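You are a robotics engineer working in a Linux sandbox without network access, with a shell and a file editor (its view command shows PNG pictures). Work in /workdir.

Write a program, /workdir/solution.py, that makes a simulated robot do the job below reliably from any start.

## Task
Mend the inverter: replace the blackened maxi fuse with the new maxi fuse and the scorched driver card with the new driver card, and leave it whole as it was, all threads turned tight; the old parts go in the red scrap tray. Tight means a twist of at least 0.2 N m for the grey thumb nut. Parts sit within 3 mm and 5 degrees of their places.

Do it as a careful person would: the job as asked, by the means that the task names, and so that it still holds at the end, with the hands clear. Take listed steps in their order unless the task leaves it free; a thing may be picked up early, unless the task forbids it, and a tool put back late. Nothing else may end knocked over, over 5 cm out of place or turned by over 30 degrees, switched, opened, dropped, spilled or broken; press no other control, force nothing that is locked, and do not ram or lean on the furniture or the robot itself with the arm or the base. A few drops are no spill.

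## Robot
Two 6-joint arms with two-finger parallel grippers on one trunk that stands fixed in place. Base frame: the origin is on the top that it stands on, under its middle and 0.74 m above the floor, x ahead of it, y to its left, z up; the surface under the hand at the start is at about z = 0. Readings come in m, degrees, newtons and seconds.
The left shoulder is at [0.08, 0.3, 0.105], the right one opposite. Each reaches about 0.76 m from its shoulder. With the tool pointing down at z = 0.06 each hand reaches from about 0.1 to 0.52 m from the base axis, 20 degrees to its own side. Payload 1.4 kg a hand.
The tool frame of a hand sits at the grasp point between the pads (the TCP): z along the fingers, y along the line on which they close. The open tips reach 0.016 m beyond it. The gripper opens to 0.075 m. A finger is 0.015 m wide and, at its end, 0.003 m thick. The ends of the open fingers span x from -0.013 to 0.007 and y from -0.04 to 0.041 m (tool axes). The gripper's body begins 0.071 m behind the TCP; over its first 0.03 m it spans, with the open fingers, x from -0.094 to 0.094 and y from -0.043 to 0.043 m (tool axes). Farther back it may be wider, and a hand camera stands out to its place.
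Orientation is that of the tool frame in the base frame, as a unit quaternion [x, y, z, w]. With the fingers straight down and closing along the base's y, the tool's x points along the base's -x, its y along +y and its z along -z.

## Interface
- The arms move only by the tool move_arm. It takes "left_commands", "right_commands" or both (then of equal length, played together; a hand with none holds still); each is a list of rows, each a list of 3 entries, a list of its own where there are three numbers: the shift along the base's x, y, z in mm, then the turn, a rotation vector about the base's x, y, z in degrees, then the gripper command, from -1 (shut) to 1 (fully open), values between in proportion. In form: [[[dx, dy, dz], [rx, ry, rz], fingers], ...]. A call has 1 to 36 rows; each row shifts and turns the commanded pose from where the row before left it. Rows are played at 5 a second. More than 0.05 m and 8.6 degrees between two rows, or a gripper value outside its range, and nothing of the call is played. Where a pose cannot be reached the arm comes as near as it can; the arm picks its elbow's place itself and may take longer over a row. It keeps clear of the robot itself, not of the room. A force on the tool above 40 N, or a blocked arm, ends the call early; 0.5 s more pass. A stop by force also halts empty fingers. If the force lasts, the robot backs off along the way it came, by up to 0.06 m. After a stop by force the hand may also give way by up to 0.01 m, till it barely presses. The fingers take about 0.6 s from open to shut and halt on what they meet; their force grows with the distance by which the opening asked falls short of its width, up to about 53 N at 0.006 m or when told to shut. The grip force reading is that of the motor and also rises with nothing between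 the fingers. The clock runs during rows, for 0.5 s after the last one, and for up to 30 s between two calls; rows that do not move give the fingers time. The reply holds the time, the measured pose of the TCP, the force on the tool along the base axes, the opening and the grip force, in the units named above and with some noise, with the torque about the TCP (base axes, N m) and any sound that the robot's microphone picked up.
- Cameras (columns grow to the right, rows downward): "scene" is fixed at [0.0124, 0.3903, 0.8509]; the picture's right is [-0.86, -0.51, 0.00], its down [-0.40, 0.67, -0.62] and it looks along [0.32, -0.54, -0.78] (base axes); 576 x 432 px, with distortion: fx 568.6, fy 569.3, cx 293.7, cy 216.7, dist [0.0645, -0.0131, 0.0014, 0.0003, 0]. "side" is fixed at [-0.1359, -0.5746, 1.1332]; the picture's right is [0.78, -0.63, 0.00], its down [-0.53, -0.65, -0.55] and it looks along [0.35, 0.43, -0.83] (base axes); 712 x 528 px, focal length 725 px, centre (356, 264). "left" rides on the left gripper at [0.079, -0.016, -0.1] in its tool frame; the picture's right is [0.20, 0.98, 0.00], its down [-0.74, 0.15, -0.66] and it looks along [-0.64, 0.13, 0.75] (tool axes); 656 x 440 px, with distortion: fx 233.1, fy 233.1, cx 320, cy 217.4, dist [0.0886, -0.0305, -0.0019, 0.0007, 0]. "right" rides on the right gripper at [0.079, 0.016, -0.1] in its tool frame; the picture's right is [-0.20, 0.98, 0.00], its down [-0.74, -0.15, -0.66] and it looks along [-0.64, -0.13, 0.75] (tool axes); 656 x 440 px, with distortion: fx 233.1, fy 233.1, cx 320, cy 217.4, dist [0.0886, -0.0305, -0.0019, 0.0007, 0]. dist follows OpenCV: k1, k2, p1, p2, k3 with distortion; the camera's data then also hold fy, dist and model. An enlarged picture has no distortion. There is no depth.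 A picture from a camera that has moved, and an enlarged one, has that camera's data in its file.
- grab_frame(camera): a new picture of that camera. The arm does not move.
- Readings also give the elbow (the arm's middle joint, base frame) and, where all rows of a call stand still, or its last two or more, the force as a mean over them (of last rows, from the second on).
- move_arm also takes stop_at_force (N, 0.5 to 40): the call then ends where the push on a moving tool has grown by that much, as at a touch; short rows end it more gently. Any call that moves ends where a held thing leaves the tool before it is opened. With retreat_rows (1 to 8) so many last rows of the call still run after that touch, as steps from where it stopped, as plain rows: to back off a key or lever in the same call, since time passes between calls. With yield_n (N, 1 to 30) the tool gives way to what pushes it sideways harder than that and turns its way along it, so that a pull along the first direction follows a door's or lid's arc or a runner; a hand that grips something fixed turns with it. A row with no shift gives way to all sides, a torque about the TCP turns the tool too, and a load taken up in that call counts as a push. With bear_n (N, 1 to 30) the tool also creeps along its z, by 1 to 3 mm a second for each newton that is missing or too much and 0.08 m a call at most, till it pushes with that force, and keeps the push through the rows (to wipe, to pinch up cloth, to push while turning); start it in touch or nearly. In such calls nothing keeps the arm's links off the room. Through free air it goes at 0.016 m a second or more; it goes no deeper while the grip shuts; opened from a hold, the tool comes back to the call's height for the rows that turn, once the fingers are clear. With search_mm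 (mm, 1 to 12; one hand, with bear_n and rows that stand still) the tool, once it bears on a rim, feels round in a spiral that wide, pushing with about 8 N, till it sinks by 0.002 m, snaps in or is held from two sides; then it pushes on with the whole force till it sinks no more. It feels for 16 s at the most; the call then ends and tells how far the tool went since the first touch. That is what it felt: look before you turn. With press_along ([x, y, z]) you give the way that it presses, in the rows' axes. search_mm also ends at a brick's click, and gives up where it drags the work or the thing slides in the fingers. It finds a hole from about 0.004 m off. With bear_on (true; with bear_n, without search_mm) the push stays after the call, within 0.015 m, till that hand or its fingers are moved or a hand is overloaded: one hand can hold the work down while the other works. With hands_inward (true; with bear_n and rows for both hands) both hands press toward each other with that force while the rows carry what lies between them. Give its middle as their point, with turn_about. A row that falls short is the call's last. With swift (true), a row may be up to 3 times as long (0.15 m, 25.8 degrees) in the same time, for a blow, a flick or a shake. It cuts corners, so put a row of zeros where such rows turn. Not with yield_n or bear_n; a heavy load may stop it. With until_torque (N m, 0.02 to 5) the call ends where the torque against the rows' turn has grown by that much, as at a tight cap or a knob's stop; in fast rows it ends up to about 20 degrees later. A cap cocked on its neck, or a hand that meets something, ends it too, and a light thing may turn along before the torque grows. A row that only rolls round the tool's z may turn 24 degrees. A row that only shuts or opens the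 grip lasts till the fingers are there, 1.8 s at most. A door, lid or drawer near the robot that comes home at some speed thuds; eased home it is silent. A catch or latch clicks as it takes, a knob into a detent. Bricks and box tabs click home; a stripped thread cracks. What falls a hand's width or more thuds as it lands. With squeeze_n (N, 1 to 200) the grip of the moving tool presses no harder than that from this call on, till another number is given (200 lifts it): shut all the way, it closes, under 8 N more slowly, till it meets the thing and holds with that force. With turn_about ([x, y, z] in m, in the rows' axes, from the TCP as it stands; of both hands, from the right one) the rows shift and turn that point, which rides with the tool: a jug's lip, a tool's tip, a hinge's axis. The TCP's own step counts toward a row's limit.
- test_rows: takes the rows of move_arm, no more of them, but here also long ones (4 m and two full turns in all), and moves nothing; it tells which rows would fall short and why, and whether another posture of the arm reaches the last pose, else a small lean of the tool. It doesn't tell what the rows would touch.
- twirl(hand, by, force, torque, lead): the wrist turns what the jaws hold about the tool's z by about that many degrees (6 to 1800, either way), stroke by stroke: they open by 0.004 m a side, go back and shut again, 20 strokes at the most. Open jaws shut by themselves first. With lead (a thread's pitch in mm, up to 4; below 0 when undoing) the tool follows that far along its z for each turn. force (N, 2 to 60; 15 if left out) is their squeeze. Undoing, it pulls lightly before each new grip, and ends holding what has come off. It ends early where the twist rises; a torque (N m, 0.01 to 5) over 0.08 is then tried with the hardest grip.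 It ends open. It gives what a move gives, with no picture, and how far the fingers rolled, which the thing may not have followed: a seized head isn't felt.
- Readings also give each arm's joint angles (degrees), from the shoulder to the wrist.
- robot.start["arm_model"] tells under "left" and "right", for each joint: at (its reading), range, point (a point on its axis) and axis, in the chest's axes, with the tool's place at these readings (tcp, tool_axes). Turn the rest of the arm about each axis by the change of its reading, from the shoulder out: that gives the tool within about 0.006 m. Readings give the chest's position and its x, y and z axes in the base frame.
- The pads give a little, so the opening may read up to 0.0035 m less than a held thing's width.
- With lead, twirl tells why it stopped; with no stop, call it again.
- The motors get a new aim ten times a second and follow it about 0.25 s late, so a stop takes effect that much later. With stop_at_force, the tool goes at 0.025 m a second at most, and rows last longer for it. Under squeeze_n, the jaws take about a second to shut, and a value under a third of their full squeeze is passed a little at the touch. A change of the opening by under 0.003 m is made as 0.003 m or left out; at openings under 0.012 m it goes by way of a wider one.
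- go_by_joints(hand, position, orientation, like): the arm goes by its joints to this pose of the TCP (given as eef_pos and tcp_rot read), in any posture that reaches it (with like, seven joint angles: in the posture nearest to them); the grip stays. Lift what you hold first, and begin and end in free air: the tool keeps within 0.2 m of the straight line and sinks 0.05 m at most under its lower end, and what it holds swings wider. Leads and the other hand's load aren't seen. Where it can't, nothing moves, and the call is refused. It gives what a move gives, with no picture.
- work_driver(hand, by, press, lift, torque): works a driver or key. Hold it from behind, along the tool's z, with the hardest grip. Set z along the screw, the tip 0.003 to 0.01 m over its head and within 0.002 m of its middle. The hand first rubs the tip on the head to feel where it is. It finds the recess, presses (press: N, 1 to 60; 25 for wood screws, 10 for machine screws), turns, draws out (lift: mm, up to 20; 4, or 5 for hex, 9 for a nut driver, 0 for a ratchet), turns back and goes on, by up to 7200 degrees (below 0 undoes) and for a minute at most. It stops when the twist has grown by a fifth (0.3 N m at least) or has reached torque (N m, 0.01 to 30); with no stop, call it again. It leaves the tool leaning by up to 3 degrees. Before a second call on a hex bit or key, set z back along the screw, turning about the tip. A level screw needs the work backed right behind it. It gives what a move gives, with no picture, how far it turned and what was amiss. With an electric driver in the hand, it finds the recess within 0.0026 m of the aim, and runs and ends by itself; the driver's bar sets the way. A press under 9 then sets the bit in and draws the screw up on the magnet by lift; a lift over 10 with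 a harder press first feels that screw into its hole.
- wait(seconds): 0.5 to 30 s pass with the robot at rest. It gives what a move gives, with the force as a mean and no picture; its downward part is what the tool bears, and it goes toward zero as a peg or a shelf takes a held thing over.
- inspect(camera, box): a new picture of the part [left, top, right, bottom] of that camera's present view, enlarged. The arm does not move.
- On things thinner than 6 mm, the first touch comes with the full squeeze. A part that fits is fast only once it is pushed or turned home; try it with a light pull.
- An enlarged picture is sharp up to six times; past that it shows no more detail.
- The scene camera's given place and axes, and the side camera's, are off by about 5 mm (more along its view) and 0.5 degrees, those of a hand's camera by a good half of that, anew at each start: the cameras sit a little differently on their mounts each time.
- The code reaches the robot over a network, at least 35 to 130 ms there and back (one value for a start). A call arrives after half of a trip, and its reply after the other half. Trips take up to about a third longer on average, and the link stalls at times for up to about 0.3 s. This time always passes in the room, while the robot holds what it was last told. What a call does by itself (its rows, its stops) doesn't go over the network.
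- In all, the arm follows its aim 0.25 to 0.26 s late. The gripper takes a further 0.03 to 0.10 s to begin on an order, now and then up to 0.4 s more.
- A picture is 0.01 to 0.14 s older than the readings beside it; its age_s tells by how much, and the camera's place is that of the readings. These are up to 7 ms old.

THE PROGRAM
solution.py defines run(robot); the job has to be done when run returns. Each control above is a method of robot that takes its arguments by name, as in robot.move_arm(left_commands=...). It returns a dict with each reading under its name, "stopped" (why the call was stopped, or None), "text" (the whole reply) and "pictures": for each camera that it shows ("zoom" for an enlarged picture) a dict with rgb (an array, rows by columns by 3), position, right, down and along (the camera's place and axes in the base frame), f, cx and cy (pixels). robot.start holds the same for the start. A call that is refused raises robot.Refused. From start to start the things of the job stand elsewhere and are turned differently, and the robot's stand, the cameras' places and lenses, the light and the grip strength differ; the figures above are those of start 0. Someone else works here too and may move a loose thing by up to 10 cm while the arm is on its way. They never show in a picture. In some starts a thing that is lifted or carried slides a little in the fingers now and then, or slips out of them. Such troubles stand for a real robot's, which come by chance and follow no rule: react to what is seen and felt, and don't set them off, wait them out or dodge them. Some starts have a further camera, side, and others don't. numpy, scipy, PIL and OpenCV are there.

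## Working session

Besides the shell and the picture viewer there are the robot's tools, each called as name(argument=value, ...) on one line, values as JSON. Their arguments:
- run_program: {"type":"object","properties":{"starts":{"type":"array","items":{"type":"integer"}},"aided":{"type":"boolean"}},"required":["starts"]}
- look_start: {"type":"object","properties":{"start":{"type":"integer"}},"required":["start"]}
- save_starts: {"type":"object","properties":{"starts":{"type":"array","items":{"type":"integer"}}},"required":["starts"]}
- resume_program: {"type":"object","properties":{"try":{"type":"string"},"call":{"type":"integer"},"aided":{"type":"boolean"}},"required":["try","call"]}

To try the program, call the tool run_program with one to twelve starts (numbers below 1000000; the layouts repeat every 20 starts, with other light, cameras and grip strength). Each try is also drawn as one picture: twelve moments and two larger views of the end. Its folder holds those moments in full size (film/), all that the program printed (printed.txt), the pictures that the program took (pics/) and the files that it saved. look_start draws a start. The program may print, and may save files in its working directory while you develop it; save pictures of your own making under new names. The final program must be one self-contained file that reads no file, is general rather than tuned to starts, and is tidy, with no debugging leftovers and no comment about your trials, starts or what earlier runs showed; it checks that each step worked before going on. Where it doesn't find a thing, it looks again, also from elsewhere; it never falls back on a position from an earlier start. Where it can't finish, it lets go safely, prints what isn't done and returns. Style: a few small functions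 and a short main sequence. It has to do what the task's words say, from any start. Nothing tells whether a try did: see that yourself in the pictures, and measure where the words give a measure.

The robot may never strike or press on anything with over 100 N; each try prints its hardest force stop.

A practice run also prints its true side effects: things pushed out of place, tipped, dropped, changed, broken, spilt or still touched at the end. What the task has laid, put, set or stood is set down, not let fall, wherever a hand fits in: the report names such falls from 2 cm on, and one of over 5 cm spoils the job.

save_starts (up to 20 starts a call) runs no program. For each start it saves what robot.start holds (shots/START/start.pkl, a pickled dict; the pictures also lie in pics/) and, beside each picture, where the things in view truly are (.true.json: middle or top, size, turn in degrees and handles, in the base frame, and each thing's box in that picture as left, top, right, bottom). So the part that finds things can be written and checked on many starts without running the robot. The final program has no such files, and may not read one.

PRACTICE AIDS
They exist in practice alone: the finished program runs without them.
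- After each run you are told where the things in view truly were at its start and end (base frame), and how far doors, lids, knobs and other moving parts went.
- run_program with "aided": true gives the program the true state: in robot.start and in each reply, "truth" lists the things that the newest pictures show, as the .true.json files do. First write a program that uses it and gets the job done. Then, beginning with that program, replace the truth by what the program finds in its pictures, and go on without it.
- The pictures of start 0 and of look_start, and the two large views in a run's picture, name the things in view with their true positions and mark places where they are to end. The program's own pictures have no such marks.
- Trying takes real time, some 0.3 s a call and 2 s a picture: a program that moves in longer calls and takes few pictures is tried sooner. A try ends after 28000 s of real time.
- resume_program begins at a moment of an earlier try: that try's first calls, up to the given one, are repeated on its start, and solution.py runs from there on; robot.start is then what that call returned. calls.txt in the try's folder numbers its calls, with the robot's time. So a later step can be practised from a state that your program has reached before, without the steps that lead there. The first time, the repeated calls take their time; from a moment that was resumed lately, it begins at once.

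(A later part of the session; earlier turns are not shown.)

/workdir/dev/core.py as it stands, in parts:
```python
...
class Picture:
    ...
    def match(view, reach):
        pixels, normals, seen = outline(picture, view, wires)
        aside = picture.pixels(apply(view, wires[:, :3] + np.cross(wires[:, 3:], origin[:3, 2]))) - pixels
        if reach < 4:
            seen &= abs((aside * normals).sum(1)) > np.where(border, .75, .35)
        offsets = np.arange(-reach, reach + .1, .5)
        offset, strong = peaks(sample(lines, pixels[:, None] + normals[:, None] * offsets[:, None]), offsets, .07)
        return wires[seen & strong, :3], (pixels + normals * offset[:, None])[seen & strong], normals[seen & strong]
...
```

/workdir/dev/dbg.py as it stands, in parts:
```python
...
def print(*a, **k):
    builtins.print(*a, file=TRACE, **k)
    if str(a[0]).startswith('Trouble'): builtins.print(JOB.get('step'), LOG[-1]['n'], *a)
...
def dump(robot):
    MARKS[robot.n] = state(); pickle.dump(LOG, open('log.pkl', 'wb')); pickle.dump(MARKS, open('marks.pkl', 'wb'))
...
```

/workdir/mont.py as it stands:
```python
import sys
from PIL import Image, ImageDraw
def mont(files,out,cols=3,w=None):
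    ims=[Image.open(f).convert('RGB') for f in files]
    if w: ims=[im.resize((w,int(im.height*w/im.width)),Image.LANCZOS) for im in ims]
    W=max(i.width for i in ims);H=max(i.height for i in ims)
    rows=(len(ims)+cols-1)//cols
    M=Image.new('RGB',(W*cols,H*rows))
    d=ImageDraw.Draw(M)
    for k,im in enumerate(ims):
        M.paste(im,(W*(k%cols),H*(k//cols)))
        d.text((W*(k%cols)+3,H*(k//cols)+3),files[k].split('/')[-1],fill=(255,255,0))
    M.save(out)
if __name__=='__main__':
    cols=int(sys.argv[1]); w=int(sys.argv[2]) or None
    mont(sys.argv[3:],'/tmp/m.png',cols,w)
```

```bash
cd /workdir && P=runs/040_start209/pics; python3 mont.py 4 480 $P/257_left.png $P/261_left.png $P/354_left.png $P/355_zoom.png $P/370_left.png $P/371_zoom.png $P/386_left.png $P/387_zoom.png; sed -n '236,360p' runs/040_start209/calls.txt | awk '{printf "%s:%s:%s ", $1,$2,substr($4,1,2)}'; echo; ls runs/040_start209/film; cat $P/354_left.json | tr -d ' \n' | cut -c1-600
```

```text
236:363.6:mo 237:364.5:mo 238:367.8:mo 239:368.9:mo 240:370.1:mo 241:371.3:mo 242:372.5:mo 243:373.7:mo 244:374.9:mo 245:376.1:mo 246:379.3:mo 247:380.3:mo 248:383.4:mo 249:384.6:mo 250:385.8:mo 251:387.0:mo 252:388.2:mo 253:389.7:mo 254:392.9:mo 255:393.9:mo 256:397.0:mo 257:398.2:mo 258:399.4:mo 259:400.6:mo 260:402.1:mo 261:405.4:mo 262:406.4:mo 263:409.6:mo 264:410.8:mo 265:412.0:mo 266:413.1:mo 267:416.4:mo 268:417.4:mo 269:420.6:mo 270:421.8:mo 271:423.0:mo 272:424.5:mo 273:427.7:mo 274:428.7:mo 275:431.9:mo 276:433.1:mo 277:434.3:mo 278:435.4:mo 279:436.6:mo 280:437.7:mo 281:440.9:mo 282:441.9:mo 283:445.1:mo 284:446.2:mo 285:447.4:mo 286:448.6:mo 287:449.8:mo 288:451.5:mo 289:454.7:mo 290:455.6:mo 291:458.9:mo 292:460.0:mo 293:461.2:mo 294:462.4:mo 295:463.6:mo 296:464.8:mo 297:466.0:mo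 298:467.2:mo 299:470.4:mo 300:471.6:mo 301:472.8:mo 302:473.9:mo 303:475.1:mo 304:476.3:mo 305:477.3:mo 306:478.1:mo 307:479.3:mo 308:480.6:mo 309:483.2:mo 310:485.6:mo 311:485.7:gr 312:485.8:in 313:488.2:mo 314:489.3:mo 315:490.5:mo 316:491.7:mo 317:492.9:mo 318:494.1:mo 319:495.3:mo 320:501.0:mo 321:501.8:go 322:502.6:go 323:503.4:go 324:505.5:mo 325:507.9:mo 326:507.9:gr 327:508.1:in 328:510.5:mo 329:511.6:mo 330:512.8:mo 331:514.0:mo 332:515.2:mo 333:516.4:mo 334:517.6:mo 335:523.9:mo 336:524.7:go 337:525.5:go 338:526.2:go 339:529.3:mo 340:532.0:mo 341:532.1:gr 342:532.3:in 343:534.6:mo 344:535.8:mo 345:537.0:mo 346:538.2:mo 347:539.4:mo 348:540.5:mo 349:541.7:mo 350:548.8:mo 351:549.5:go 352:550.3:go 353:551.1:go 354:554.0:mo 355:554.8:go 356:555.6:go 357:556.4:go 358:557.3:mo 359:561.0:mo 360:564.2:mo 
00_0s.png
01_39s.png
02_91s.png
03_183s.png
04_287s.png
05_441s.png
06_611s.png
07_713s.png
08_870s.png
09_1119s.png
10_1302s.png
11_1519s.png
{"position":[0.3721,0.0631,0.1886],"right":[0.3793,0.8952,-0.2341],"down":[0.4765,0.0281,0.8787],"along":[0.7933,-0.4448,-0.4159],"f":233.1,"cx":320.0,"cy":217.4,"fy":233.1,"dist":[0.0886,-0.0305,-0.0019,0.0007,0],"model":"radial","age_s":0.035}
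```

View /tmp/m.png

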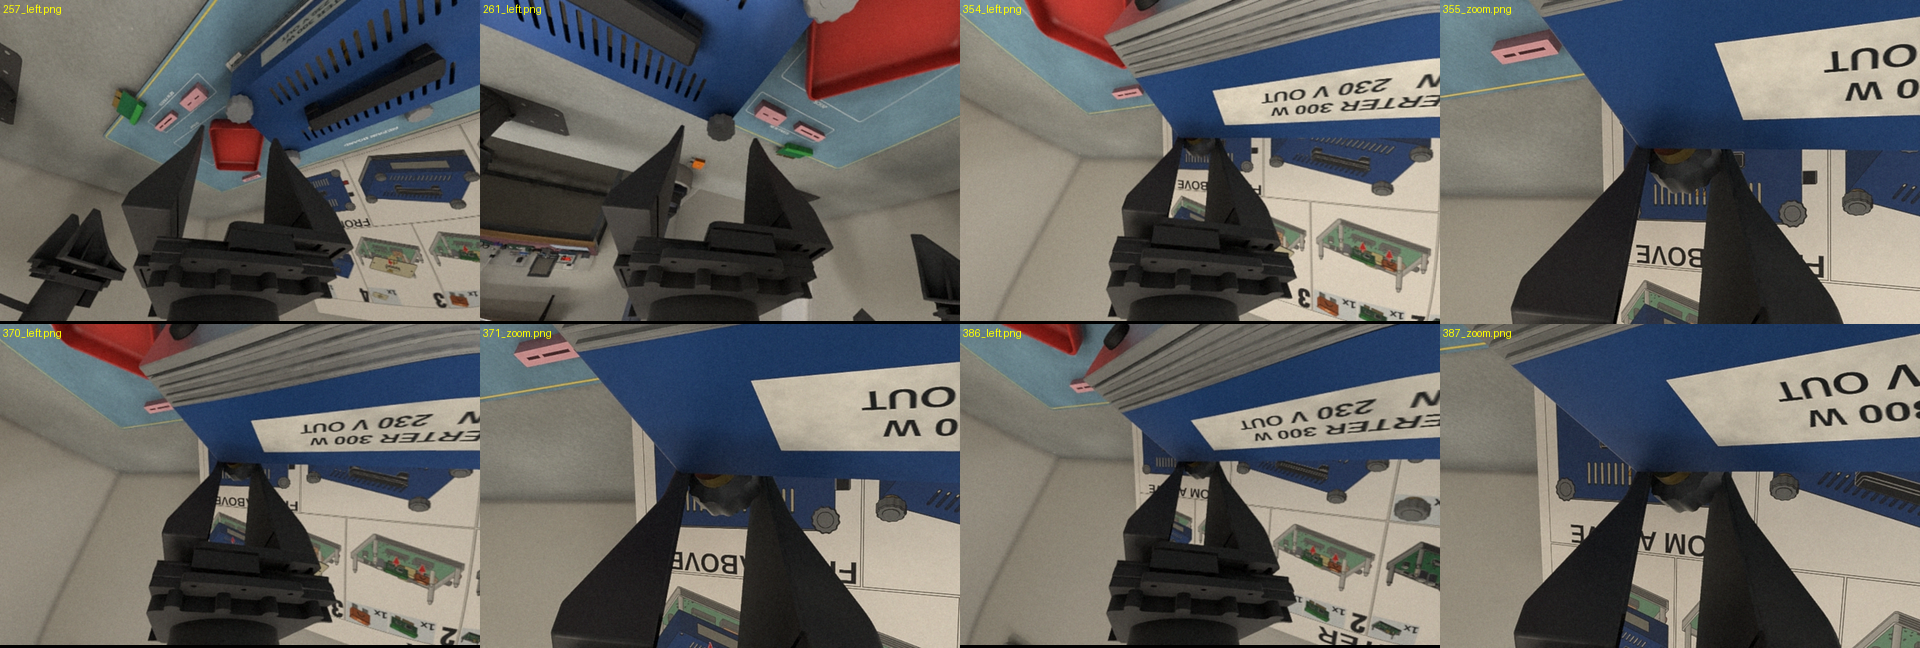

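```bash
cd /workdir && export PYTHONPATH=$PYTHONPATH:/workdir/dev && cat > /tmp/cf.py <<'E'
import glob,re,numpy as np,collections
rows=[]
for d in sorted(glob.glob('/workdir/runs/03[789]_*/trace.txt')+glob.glob('/workdir/runs/041_*/trace.txt')):
    step=None; seq=[]; prevz=None; z0=None
    def flush():
        if seq: rows.append((d.split('/')[3],step,n,z0,list(seq))); seq.clear()
    for l in open(d):
        m=re.match(r'==== mark \d+ step (\d+)',l)
        if m: flush(); step=int(m[1])
        m=re.match(r'(\d+) push \[-?0\. +-?0\. +([5-9])\.\] . p\[([^\]]*)\] F \[([^\]]*)\]',l)
        if m:
            if m[2]=='5': flush(); z0=prevz
            n=int(m[1]); seq.append((float(m[3].split()[2]),-float(m[4].split()[2])))
        else:
            flush()
        m=re.search(r' p\[([^\]]*)\]',l)
        if m: prevz=float(m[1].split()[2])
import pickle; pickle.dump(rows,open('/tmp/cf.pkl','wb'))
print(len(rows))
for name,steps in (('off',range(2,6)),('plug',(9,11)),('on',range(14,18))):
    H=collections.Counter()
    for r in rows:
        if r[1] in steps:
            z,p=r[4][-1]; H[(min(int((z-r[3])//3)*3,15),int(p))]+=1
    print(name,'rows: rise since the last traced pose; columns: pull')
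    for rise in sorted({k[0] for k in H}): print('%3d'%rise,' '.join('%d:%d'%(p,H[rise,p]) for p in range(-2,16) if H[rise,p]))
E
python3 /tmp/cf.py; P=runs/040_start217/pics; ls $P/*.png | sed 's/.*\///' | sort -n | awk -F_ '$1>455 && $1<600' | tr '\n' ' '; sed -n '455,480p' runs/040_start217/calls.txt | awk '{printf "%s:%s:%s ", $1,$2,substr($4,1,2)}'
```

```text
637
off rows: rise since the last traced pose; columns: pull
 -3 9:1
  0 0:1 1:1 2:3 3:3 4:2 5:32 6:64 7:38 8:19 9:8 10:5 11:2 12:2 13:3
  3 2:1 4:2 6:3 10:1 11:1 12:1 13:1
  6 1:2 3:1
  9 1:1 2:4 3:7 4:1
 12 0:1 1:2 2:9 3:23 4:3
 15 0:3 1:4 2:38 3:58 4:6
plug rows: rise since the last traced pose; columns: pull
  0 6:2 7:2 8:4 9:1 11:1
  3 5:5 6:5 7:19 8:17 9:11 10:5 11:1
  6 6:1 8:2 9:2 10:1
 15 2:5 3:4
on rows: rise since the last traced pose; columns: pull
 -6 6:1 8:1
 -3 5:2 6:10 7:20 8:16 9:8 10:7 11:1
  0 5:8 6:15 7:14 8:16 9:14 10:9 11:7 12:3 13:1 14:1
  9 2:1 3:5 4:3
 12 2:2 3:12 4:6
 15 2:4 3:3 4:2
458_left.png 459_zoom.png 465_left.png 466_zoom.png 475_left.png 476_zoom.png 484_left.png 485_zoom.png 491_left.png 492_zoom.png 498_right.png 500_right.png 510_left.png 512_left.png 534_left.png 535_zoom.png 536_left.png 540_left.png 541_zoom.png 545_left.png 546_zoom.png 550_left.png 551_zoom.png 556_left.png 557_zoom.png 558_right.png 561_scene.png 564_left.png 565_zoom.png 566_side.png 569_left.png 570_left.png 572_left.png 573_left.png 575_left.png 576_left.png 579_left.png 580_zoom.png 584_right.png 585_right.png 589_left.png 590_zoom.png 594_left.png 595_zoom.png 598_left.png 599_left.png 455:741.5:mo 456:742.5:mo 457:744.9:mo 458:745.0:gr 459:747.5:mo 460:747.6:gr 461:749.5:mo 462:750.7:mo 463:752.0:mo 464:753.2:mo 465:755.6:mo 466:756.8:mo 467:758.0:mo 468:759.1:mo 469:760.5:mo 470:762.8:mo 471:763.6:go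 472:764.4:go 473:765.4:mo 474:766.7:mo 475:767.5:go 476:768.5:mo 477:770.1:mo 478:773.3:mo 479:775.6:mo 480:777.0:mo 
```

```bash
cd /workdir && P=runs/040_start217/pics; python3 mont.py 4 480 $P/512_left.png $P/534_left.png $P/535_zoom.png $P/536_left.png $P/540_left.png $P/541_zoom.png $P/546_zoom.png $P/551_zoom.png; cat $P/535_zoom.json | tr -d ' \n' | cut -c1-400
```

```text
{"position":[0.2415,0.0433,0.2148],"right":[-0.1436,0.9895,-0.0178],"down":[0.7425,0.1196,0.6592],"along":[0.6544,0.0815,-0.7518],"f":1016.2,"cx":323.8,"cy":549.4,"age_s":0.038}
```

View /tmp/m.png

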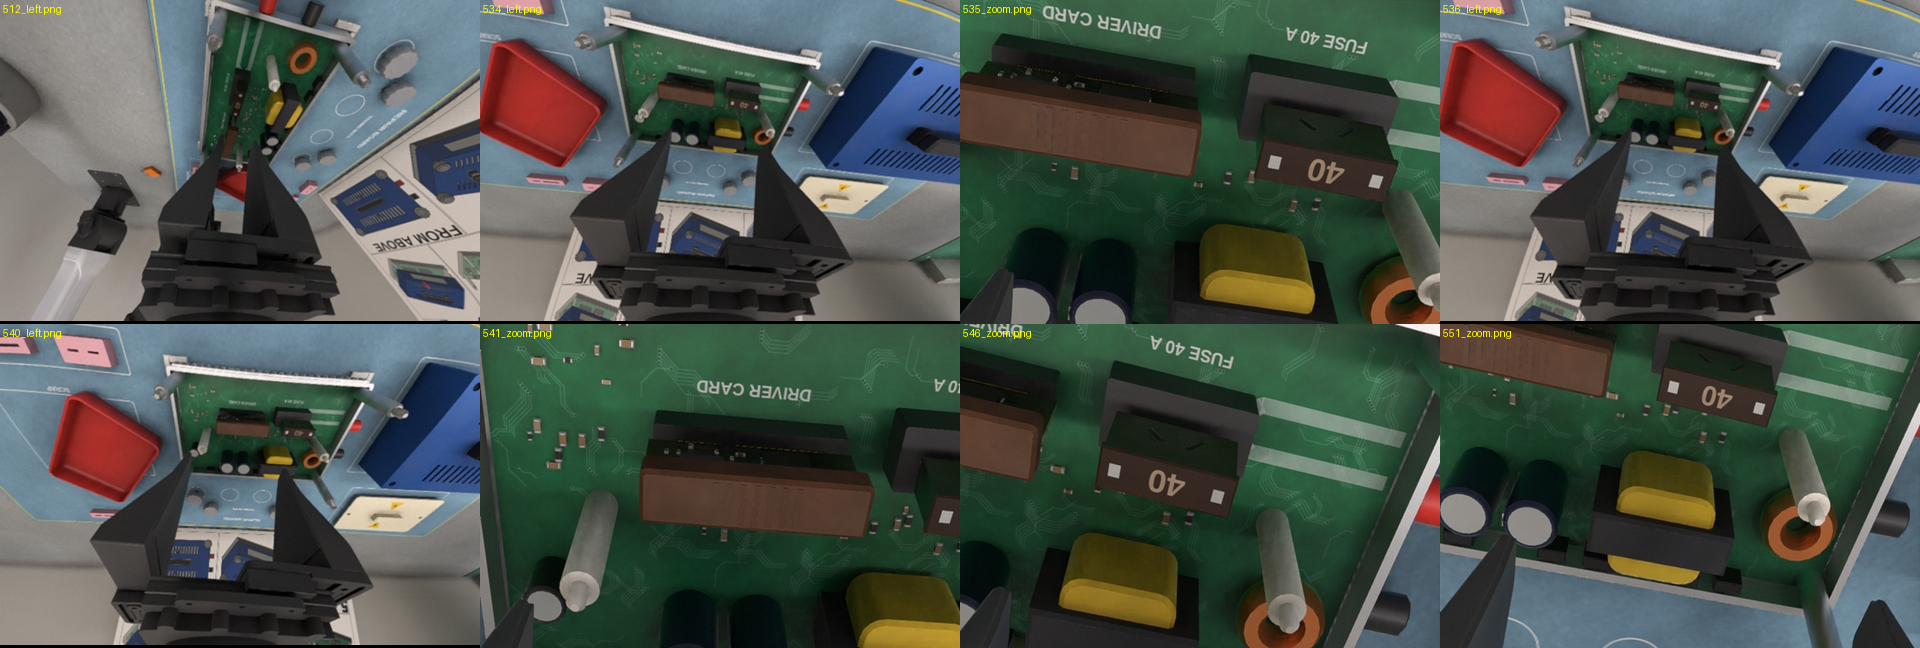

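```bash
cd /workdir && wc -l dev/core.py dev/things.py dev/job.py && cat dev/job.py | head -420
```

```text
  747 dev/core.py
  263 dev/things.py
  885 dev/job.py
 1895 total

# ---------------------------------------------------------------- what stands in the way

ROOM = [box((0, 0), (900, 900), -7), box((50, 0), (162, 382), 2),
        Solid(np.array([(x, y, z) for x, z in ((222, 0), (415, 0), (415, 265)) for y in (-260, 260)])),
        box((0, -770), (900, 100), 900), Solid(block(200, 200, 900, 250) + (235, 625, 0))]
FIXTURES = ([box((x, y), half, 22) for x in (-62, 177) for y, half in ((-165, (9, 19)), (-240, (5, 25)))]
            + [box((138, 245), (35, 50), 12), box((0, 5), (63, 104), 32), box((27, 0), (22, 75), 52)]
            + [box(pin, (4, 4), 72) for pin in PINS])
PILLARS = [box(stud, (4, 4), 87) for stud in STUDS]
LEANS = (15, 0, 30, 40, -15, -28)
TRIES = ((0, 0, 0), (0, 0, 0), (2, 0, 0), (-2, 0, 0), (0, 2, 0), (0, -2, 0))
PARKING = {COVER: (-12, 245, 82), GUARD: (138, 245, 28)}


def obstacles(*apart):
    return [thing for thing in ROOM + FIXTURES + PILLARS + [thing for thing in THINGS if not thing.lost] if thing not in apart]


def descent(hand, frame):
    """A pose, and those on the way down to it."""
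    return [frame] + [hand.eased(shifted(frame, Z * up)) for up in np.arange(SAFE - frame[2, 3], 5, -28)]

# ---------------------------------------------------------------- looking


def withdraw(hand):
    """Park an arm beside its end of the board."""
    foot = hand.placed[:3, 3]
    aside = max(0, hand.side * foot[1] + (440 if hand.side > 0 else 285))
    place = foot + (max(205 ** 2 - aside ** 2, 70 ** 2) ** .5, -hand.side * aside, 45)
    if norm(hand.place - place) > 40:
        hand.travel(tool(place, hand.bearing(place), 10))


def screens(thing, eye):
    """The blocks of other things that lie next to a thing or hide some of it."""
    points = apply(thing.frame, thing.wires[::5, :3])
    return [apply(other.frame, solid.points) for other in THINGS if other is not thing and not other.lost
            for solid in other.body + other.trim if norm(other.place - thing.place) < 80
            or solid.hides(apply(inv(other.frame), points), apply(inv(other.frame), eye)).any()]


def better(*found):
    """Of some poses, each with its score, the best."""
    return max(found, key=lambda entry: entry[1])


def see(hand, thing, spread, tries=8):
    """Look closely for a thing near the pose that it is thought to have, and correct that pose."""
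    picture = hand.zoom(thing.place, (.5 * norm(thing.size) + 2.5 * max(spread[:3])) * (2 if thing in NUTS else 1))
    fingers = hand.fingers(hand.true())
    if hand.other.load is thing:
        fingers += hand.other.fingers(thing.frame @ inv(hand.other.held))
    fingers += screens(thing, picture.frame[:3, 3])
    frame, score = thing.track(picture, thing.frame, spread, fingers, tries)
    if score < .5 and tries:
        frame, score = better((frame, score), thing.track(picture, thing.frame, 2 * np.array(spread), fingers, 24))
    if score > .3:
        thing.seen_at(frame, picture.frame[:3, 3], spread)
        if hand.load is thing:
            hand.held = inv(hand.true()) @ thing.frame
    return score > .3


def sight_gap(hand, frame, place, *apart):
    """How closely the line from a place to the camera of a hand at a pose passes what may hide that place."""
    way = np.linspace(place + 10 * Z, (frame @ hand.mount)[:3, 3], 24)
    return min(thing.distance(way).min() for thing in (COVER, *NUTS, *FIXTURES[5:7]) if thing in obstacles(*apart))


def hover(hand, place, thing=None):
    """Look down on a place, with the board in view if that can be; whether the hand has room to do so."""
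    toward = heading(np.array([110, np.clip(place[1], -250, 250), 0]) - place)
    least = place[2] + max(70, norm(thing.size) * .7) if thing and not hand.load else SAFE
    back = pose(X * max(0, norm(thing.size) - 70) / 4) if thing else pose()
    outward, options = turn(Z * hand.bearing(place)) @ X, []
    yaws, heights = hand.bearing(place) + np.arange(-100, 101, 20), (least, least + 30, max(least, SAFE) + 20)
    for yaw, height, out in itertools.product(yaws, heights, (0, 50)):
        frame = hand.eased(tool((*(place + out * outward)[:2], height), yaw) @ back)
        hidden = np.clip(17 - sight_gap(hand, frame, place, thing), 0, 14)
        cost = abs(wrap(yaw - toward)) / 30 + height / 25 + out / 10 + hidden
        options.append((cost, 75, descent(hand, frame)))
    if hand.best(options, obstacles(hand.load), 20)[0] is None:
        return False
    withdraw(hand.other)
    if not hand.load:
        hand.opening(75)
    hand.travel(hand.choose(options, obstacles(hand.load), 20)[1][0])
    hand.locate()
    return True


def look_at(hands, place, thing=None):
    """Hover over a place with the nearer hand, or with the other if it is hardly farther; returns the hand that does."""
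    distances = [norm(place - hand.placed[:3, 3]) for hand in hands]
    for distance, hand in sorted(zip(distances, hands), key=lambda entry: entry[0]):
        if distance < min(distances) + 220 and hover(hand, place, thing):
            return hand


def fixed_pictures(robot):
    for name in ('scene', 'side'):
        if name in robot.start['pictures']:
            data = robot.grab_frame(camera=name)['pictures'][name]
            yield Picture(data, white_balance(data['rgb'], (1.015, 1, .95)))


def views(hands, near):
    """Pictures of the table: from the hands as they are, from the fixed cameras, and from the hands round a place."""
    for hand in sorted(hands, key=lambda hand: norm(hand.place - near)):
        yield hand.picture()
    for hand in hands:
        withdraw(hand)
    for picture in fixed_pictures(hands[0].robot):
        picture.frame = hands[0].base @ picture.frame
        yield picture
    places = itertools.product((-230, -100, 30, 150), range(-360, 361, 120), [60])
    for place in sorted(places, key=lambda place: norm(place - near))[:10]:
        hand = look_at(hands, np.array(place, float))
        if hand:
            yield hand.picture()


def sightings(hands, thing):
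    """Places where a thing may lie: under where it was last, then wherever a patch of its colour and size shows."""
    near, area, level = thing.place, np.prod(np.sort(thing.size)[1:]), thing.height + 6
    if near[2] > 0:
        yield np.r_[near[:2], apply(thing.seat, thing.middle)[2] if thing.over_seat else ground(near) + thing.height]
    for picture in views(hands, near):
        places = [thing.resting(picture, picture.project(np.r_[rim.mean(0), level]), thing.tilts[0])
                  for rim in patches(picture, thing.colour(picture), level) if .2 < cv2.contourArea(rim) / area < 2.5]
        places = [place for place in places if -385 < place[0] < 225 and norm(place - near) < (280 if near[2] > 0 else 500)]
        yield from sorted(places, key=lambda place: norm(place - near))[:3]


def mistaken(thing, place):
    """Whether another nut lies at a place where a nut is looked for."""
    return thing in NUTS and any(norm((nut.place - place)[:2]) < 18 for nut in NUTS if nut is not thing and not nut.lost)


def look_alikes(thing):
    """The blocks of other things that may be taken for a nut."""
    blocks = [(nut, *nut.body) for nut in NUTS if nut is not thing] + [(COVER, *COVER.trim)] if thing in NUTS else []
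    return [apply(other.frame, solid.points) for other, solid in blocks if not other.lost]


def make_out(hands, thing, place):
    """Look at a place from close by; whether the thing lies there or next to it."""
    for _ in range(2):
        hand = look_at(hands, place, thing)
        if not hand:
            break
        picture, fingers = hand.zoom(place, .5 * norm(thing.size) + 22), hand.fingers(hand.true()) + look_alikes(thing)
        frame, score = thing.lying(picture, place, fingers)
        if norm((place - thing.seat[:3, 3])[:2]) < 30:
            frame, score = better((frame, score), thing.track(picture, thing.seat, [8, 8, 8, 4, 4, 6], fingers, 16))
        place, expected = apply(frame, thing.middle), place
        if score < .25 or mistaken(thing, place):
            break
        if score > .45 and norm(place - expected) < 15 + norm(thing.size) / 10:
            thing.frame, thing.lost = frame, False
            return True
    return False


def find(hand, thing):
    """Find how a thing lies, if that is not known."""
    hands, tried = (hand, hand.other), []
    for place in sightings(hands, thing) if thing.lost else ():
        if all(norm((place - other)[:2]) > 20 for other in tried) and not mistaken(thing, place):
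            tried.append(place)
            if make_out(hands, thing, place) or len(tried) > 12:
                break
    if thing.lost:
        thing.upset = True
        raise Failed(f'the {thing.name} is not to be seen')

# ---------------------------------------------------------------- taking and setting down


def close_on(hand, thing, width, opening=0):
    hand.jaws(opening)
    if abs(hand.width - width + .8) > 2.5:
        raise Failed(f'the fingers have missed the {thing.name}')
    hand.load, hand.held, hand.span, thing.lost = thing, inv(hand.true()) @ thing.frame, hand.width, False


def release(hand, by=18):
    hand.load = None
    hand.jaws(hand.width + by)


def come_down(hand, grip, over=18):
    hand.glide(shifted(grip, Z * over))
    hand.settle(shifted(grip, Z * over), 1, 1.2)
    hand.glide(grip, 5)


def reach_for(hand, thing, grip, opening, unseen):
    """Bring the open fingers round a thing, after looking from close by that it is still there, unless it may go unseen."""
    hand.opening(opening)
    hand.travel(shifted(grip, 30 * Z))
    hand.locate()
    before, middle = thing.frame, thing.place
    if not (unseen or see(hand, thing, np.r_[abs(before[:3, :3].T) @ (5, 5, 2), 3, 3, 3])) or norm(thing.place - middle) > 15:
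        return False
    yaw = angles(thing.frame[:3, :3] @ before[:3, :3].T)[2] * (thing not in NUTS)
    come_down(hand, pose(thing.place, turn(Z * yaw)) @ shifted(grip, -middle))
    return True


def take(hand, thing, grips):
    """Grip a loose thing. grips(hand, thing) gives the ways to do so, as (cost, opening, poses, width)."""
    def blind(grip):
        return sight_gap(hand, shifted(grip, 30 * Z), thing.place, thing) < 6

    for again in range(3):
        if hand.load is not thing:
            find(hand, thing)
            withdraw(hand.other)
            options = [(cost + 3 * blind(frames[0]), opening, frames, width)
                       for cost, opening, frames, width in grips(hand, thing)]
            thing.lost = True
            opening, (grip, *_), width = hand.choose(options, obstacles(thing), 6)
            if reach_for(hand, thing, grip, opening, again and (thing.upset or blind(grip))):
                close_on(hand, thing, width)
    if hand.load is not thing:
        raise Failed(f'the {thing.name} does not stay in its place')


def carry(hand, frame, over):
    """Carry the load to a height over a pose, then look where the hand is and how the load sits in it."""
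    height = max(SAFE, 105 + hand.place[2] - hand.load.lowest(hand.load.frame))
    hand.travel(shifted(frame, Z * over) @ inv(hand.held), height)
    hand.locate()
    see(hand, hand.load, [2, 2, 4, 3, 3, 3] if hand.load in NUTS else [3] * 6)


def set_down(hand, frame):
    """Set the load down so that it touches what it would touch at a pose."""
    thing = hand.load
    carry(hand, frame, 16)
    target = hand.eased(frame @ inv(hand.held))
    target = shifted(target, Z * (thing.lowest(frame) - thing.lowest(target @ hand.held)))
    hand.settle(shifted(target, Z * 16), 2, 2)
    hand.glide(shifted(target, -Z * 3), 4)
    thing.left_at(shifted(frame, (thing.place - apply(frame, thing.middle)) * (X + Y)))
    release(hand)
    hand.rise(SAFE)


def take_somehow(hand, thing, grips):
    """Lift a loose thing, with the other hand if that one holds it or can take it better; returns the hand that has it."""
    def merit(hand):
        return hand.best(grips(hand, thing), obstacles(thing), 6)[1]

    holder = hand.other if hand.other.load else hand
    if not holder.load:
        find(hand, thing)
        if merit(hand) < 0:
            withdraw(hand)
            holder = max(hand, hand.other, key=merit)
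        take(holder, thing, grips)
        holder.glide(shifted(holder.true(), 30 * Z), 6)
    return holder


def pick_up(hand, thing, grips, suits, better_place):
    """Get a loose thing into a hand in a grip that suits; if it lies badly for that, it is first laid in a better place."""
    for _ in range(5):
        holder = take_somehow(hand, thing, grips)
        if holder is hand and suits(hand):
            return
        set_down(holder, better_place(holder, hand))
    raise Failed(f'the {thing.name} cannot be taken the right way')

# ---------------------------------------------------------------- the nuts


def on_knob(top, yaw):
    """The tool's pose on a nut. Its lean puts the wrist right above the nut."""
    return tool(top - 5 * Z, yaw, 15) @ pose(-8 * Z)


def headings(hand, top):
    """The headings, from least to greatest, through which the hand can turn a nut."""
    def reach(sense):
        yaws = hand.bearing(top) + sense * np.arange(0, 130, 2)
        return list(itertools.takewhile(lambda yaw: hand.room(on_knob(top, yaw)) > 4, yaws))[-1]
    return reach(-1), reach(1)


def stroke(hand, top, start, end, grip=on_knob(0 * Z, 0)):
    return [hand.joints(pose(top, turn(Z * yaw)) @ grip) for yaw in np.linspace(start, end, int(abs(end - start) / 21) + 2)[1:]]


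def nearest(hands, place):
    hand = min(hands, key=lambda hand: norm(place - hand.placed[:3, 3]))
    withdraw(hand.other)
    return hand


def comes_free(hand):
    """Pull lightly, and again till what the fingers hold either comes along or holds back."""
    start = hand.true()
    for force in (5, 6, 7, 8, 9):
        hand.push(force * Z)
        risen, pull = hand.place[2] - start[2, 3], -hand.force[2]
        if risen > 11 or pull > (5.5 if risen < 3 else 10):
            break
    free = risen > 6 and pull < 9 and hand.squeeze > 8
    hand.let_up()
    if risen > 3 and not free:
        hand.glide(start, 3)
    return free


def askew(held):
    """How far the axis of a nut, at a pose in the tool's frame, is from the one that it is turned about."""
    return slant(on_knob(0 * Z, 0) @ held)


def ready_to_turn(hand):
    return askew(hand.held) < 11


def by_knob(hand, nut):
    """Ways to grip a loose nut; the cheapest hold it as it is turned."""
    knob = apply(nut.frame, -5 * Z)
    knob[2] = max(knob[2], nut.lowest(nut.frame) + 10.5)
    for turned, pitch in itertools.product(range(-105, 106, 15), LEANS):
        grip = tool(knob, hand.bearing(knob) + turned, pitch) @ pose(-8 * Z)
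        if abs(grip[:3, 1] @ nut.frame[:3, 2]) < .17:
            yield abs(turned) / 30 + min(askew(inv(grip) @ nut.frame), 40 + abs(pitch - 40)) / 4, 44, descent(hand, grip), 25.8


def nut_place(hand, taker):
    """A pose to put the held nut down at: in the taker's reach, as upright and as near its mark as can be."""
    nut, options = hand.load, []
    around = obstacles(nut, *ROOM[:2])
    reserved = [box(PARKING[thing], thing.size[:2] / 2 + 25, 60) for thing in PARKING]
    for x, y in itertools.product((118, 150, 90, -92, -150), range(-364, 365, 28)):
        top = np.array((x, y, ground((x, y)) + 17))
        retake = [(0, 44, [on_knob(top, taker.bearing(top))])]
        if min(thing.distance(top) for thing in around + reserved) > 30 and taker.best(retake, around)[1] > 4:
            for turned, pitch in itertools.product((0, -45, 45, -90, 90), LEANS):
                frame = tool(top, hand.bearing(top) + turned, pitch) @ hand.held
                frame = shifted(frame, np.r_[(top - apply(frame, nut.middle))[:2], ground(top) - nut.lowest(frame)])
                grip = frame @ inv(hand.held)
                if hand.shape(grip, 46)[:, 2].min() > ground(top):
                    cost = norm(top - (118, nut.seat[1, 3], 25)) / 25 + abs(turned) / 15 + slant(frame) / 2
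                    options.append((cost, 46, [grip], frame))
    return hand.choose(options, around, 12)[-1]


def round_nut(hand, top, yaw):
    """Bring the open fingers round a nut that is on its stud."""
    hand.opening(58)
    hand.travel(on_knob(top + 40 * Z, hand.bearing(top)))
    hand.locate()
    for height, end in ((40, 2 * hand.bearing(top) - yaw), (24, yaw)):
        hand.swing(on_knob(top + height * Z, end))
        hand.locate()
    come_down(hand, on_knob(top, yaw), 24)
    hand.settle(on_knob(top, yaw), 1.8, 2.5)


def wind_back(hand, top, yaw):
    """Take the fingers round a nut to a new heading, wide open and a little raised so that they catch on nothing."""
    hand.jaws(58)
    now = hand.bearing(top) + wrap(heading(hand.true()[:3, 1]) - 90 - hand.bearing(top))
    hand.follow(stroke(hand, top + 4 * Z, now, yaw), swift=True)
    if norm(hand.place - on_knob(top, yaw)[:3, 3]) > 18:
        raise Failed('a finger has caught on a nut')
    hand.settle(on_knob(top, yaw), 1.8, 2.5)


def grip_knob(hand, nut, opening):
    hand.jaws(opening)
    if not 24 < hand.width < 28:
        nut.lost = True
        raise Failed('the fingers have missed a nut')


def unscrew(hand, nut):
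    """Turn a nut off its stud, and keep hold of it."""
    top = np.r_[nut.seat[:2, 3], min(nut.frame[2, 3], 103.5)]
    first, last = headings(hand, top)
    round_nut(hand, top, first)
    for _ in range(20):
        grip_knob(hand, nut, 21)
        top[2] = min(top[2] + (last - first) / 360, 103.5)
        hand.follow(stroke(hand, top, first, last), swift=True)
        nut.frame = pose(top)
        if top[2] > 102 and comes_free(hand):
            nut.frame = hand.true() @ inv(on_knob(0 * Z, 0))
            close_on(hand, nut, 25.8, 20)
            hand.rise(SAFE)
            return
        wind_back(hand, top, first)
    raise Failed('a nut does not come off')


def take_off(hands, nut):
    hand = nearest(hands, nut.seat[:3, 3])
    find(hand, nut)
    if nut.over_seat and not hand.load:
        unscrew(hand, nut)
    pick_up(hand, nut, by_knob, ready_to_turn, nut_place)
    set_down(hand, nut_place(hand, hand))


def start_thread(hand, nut):
    """Put the held nut on its stud and turn it till the thread holds it."""
    top = nut.seat[:3, 3] + 7 * Z
    first, last = headings(hand, top)
    hand.held = inv(hand.true()) @ pose(nut.frame[:3, 3], (hand.true() @ inv(on_knob(0 * Z, 0)))[:3, :3])
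    for offset in TRIES:
        carry(hand, pose(top, turn(Z * hand.bearing(top))), 20)
```

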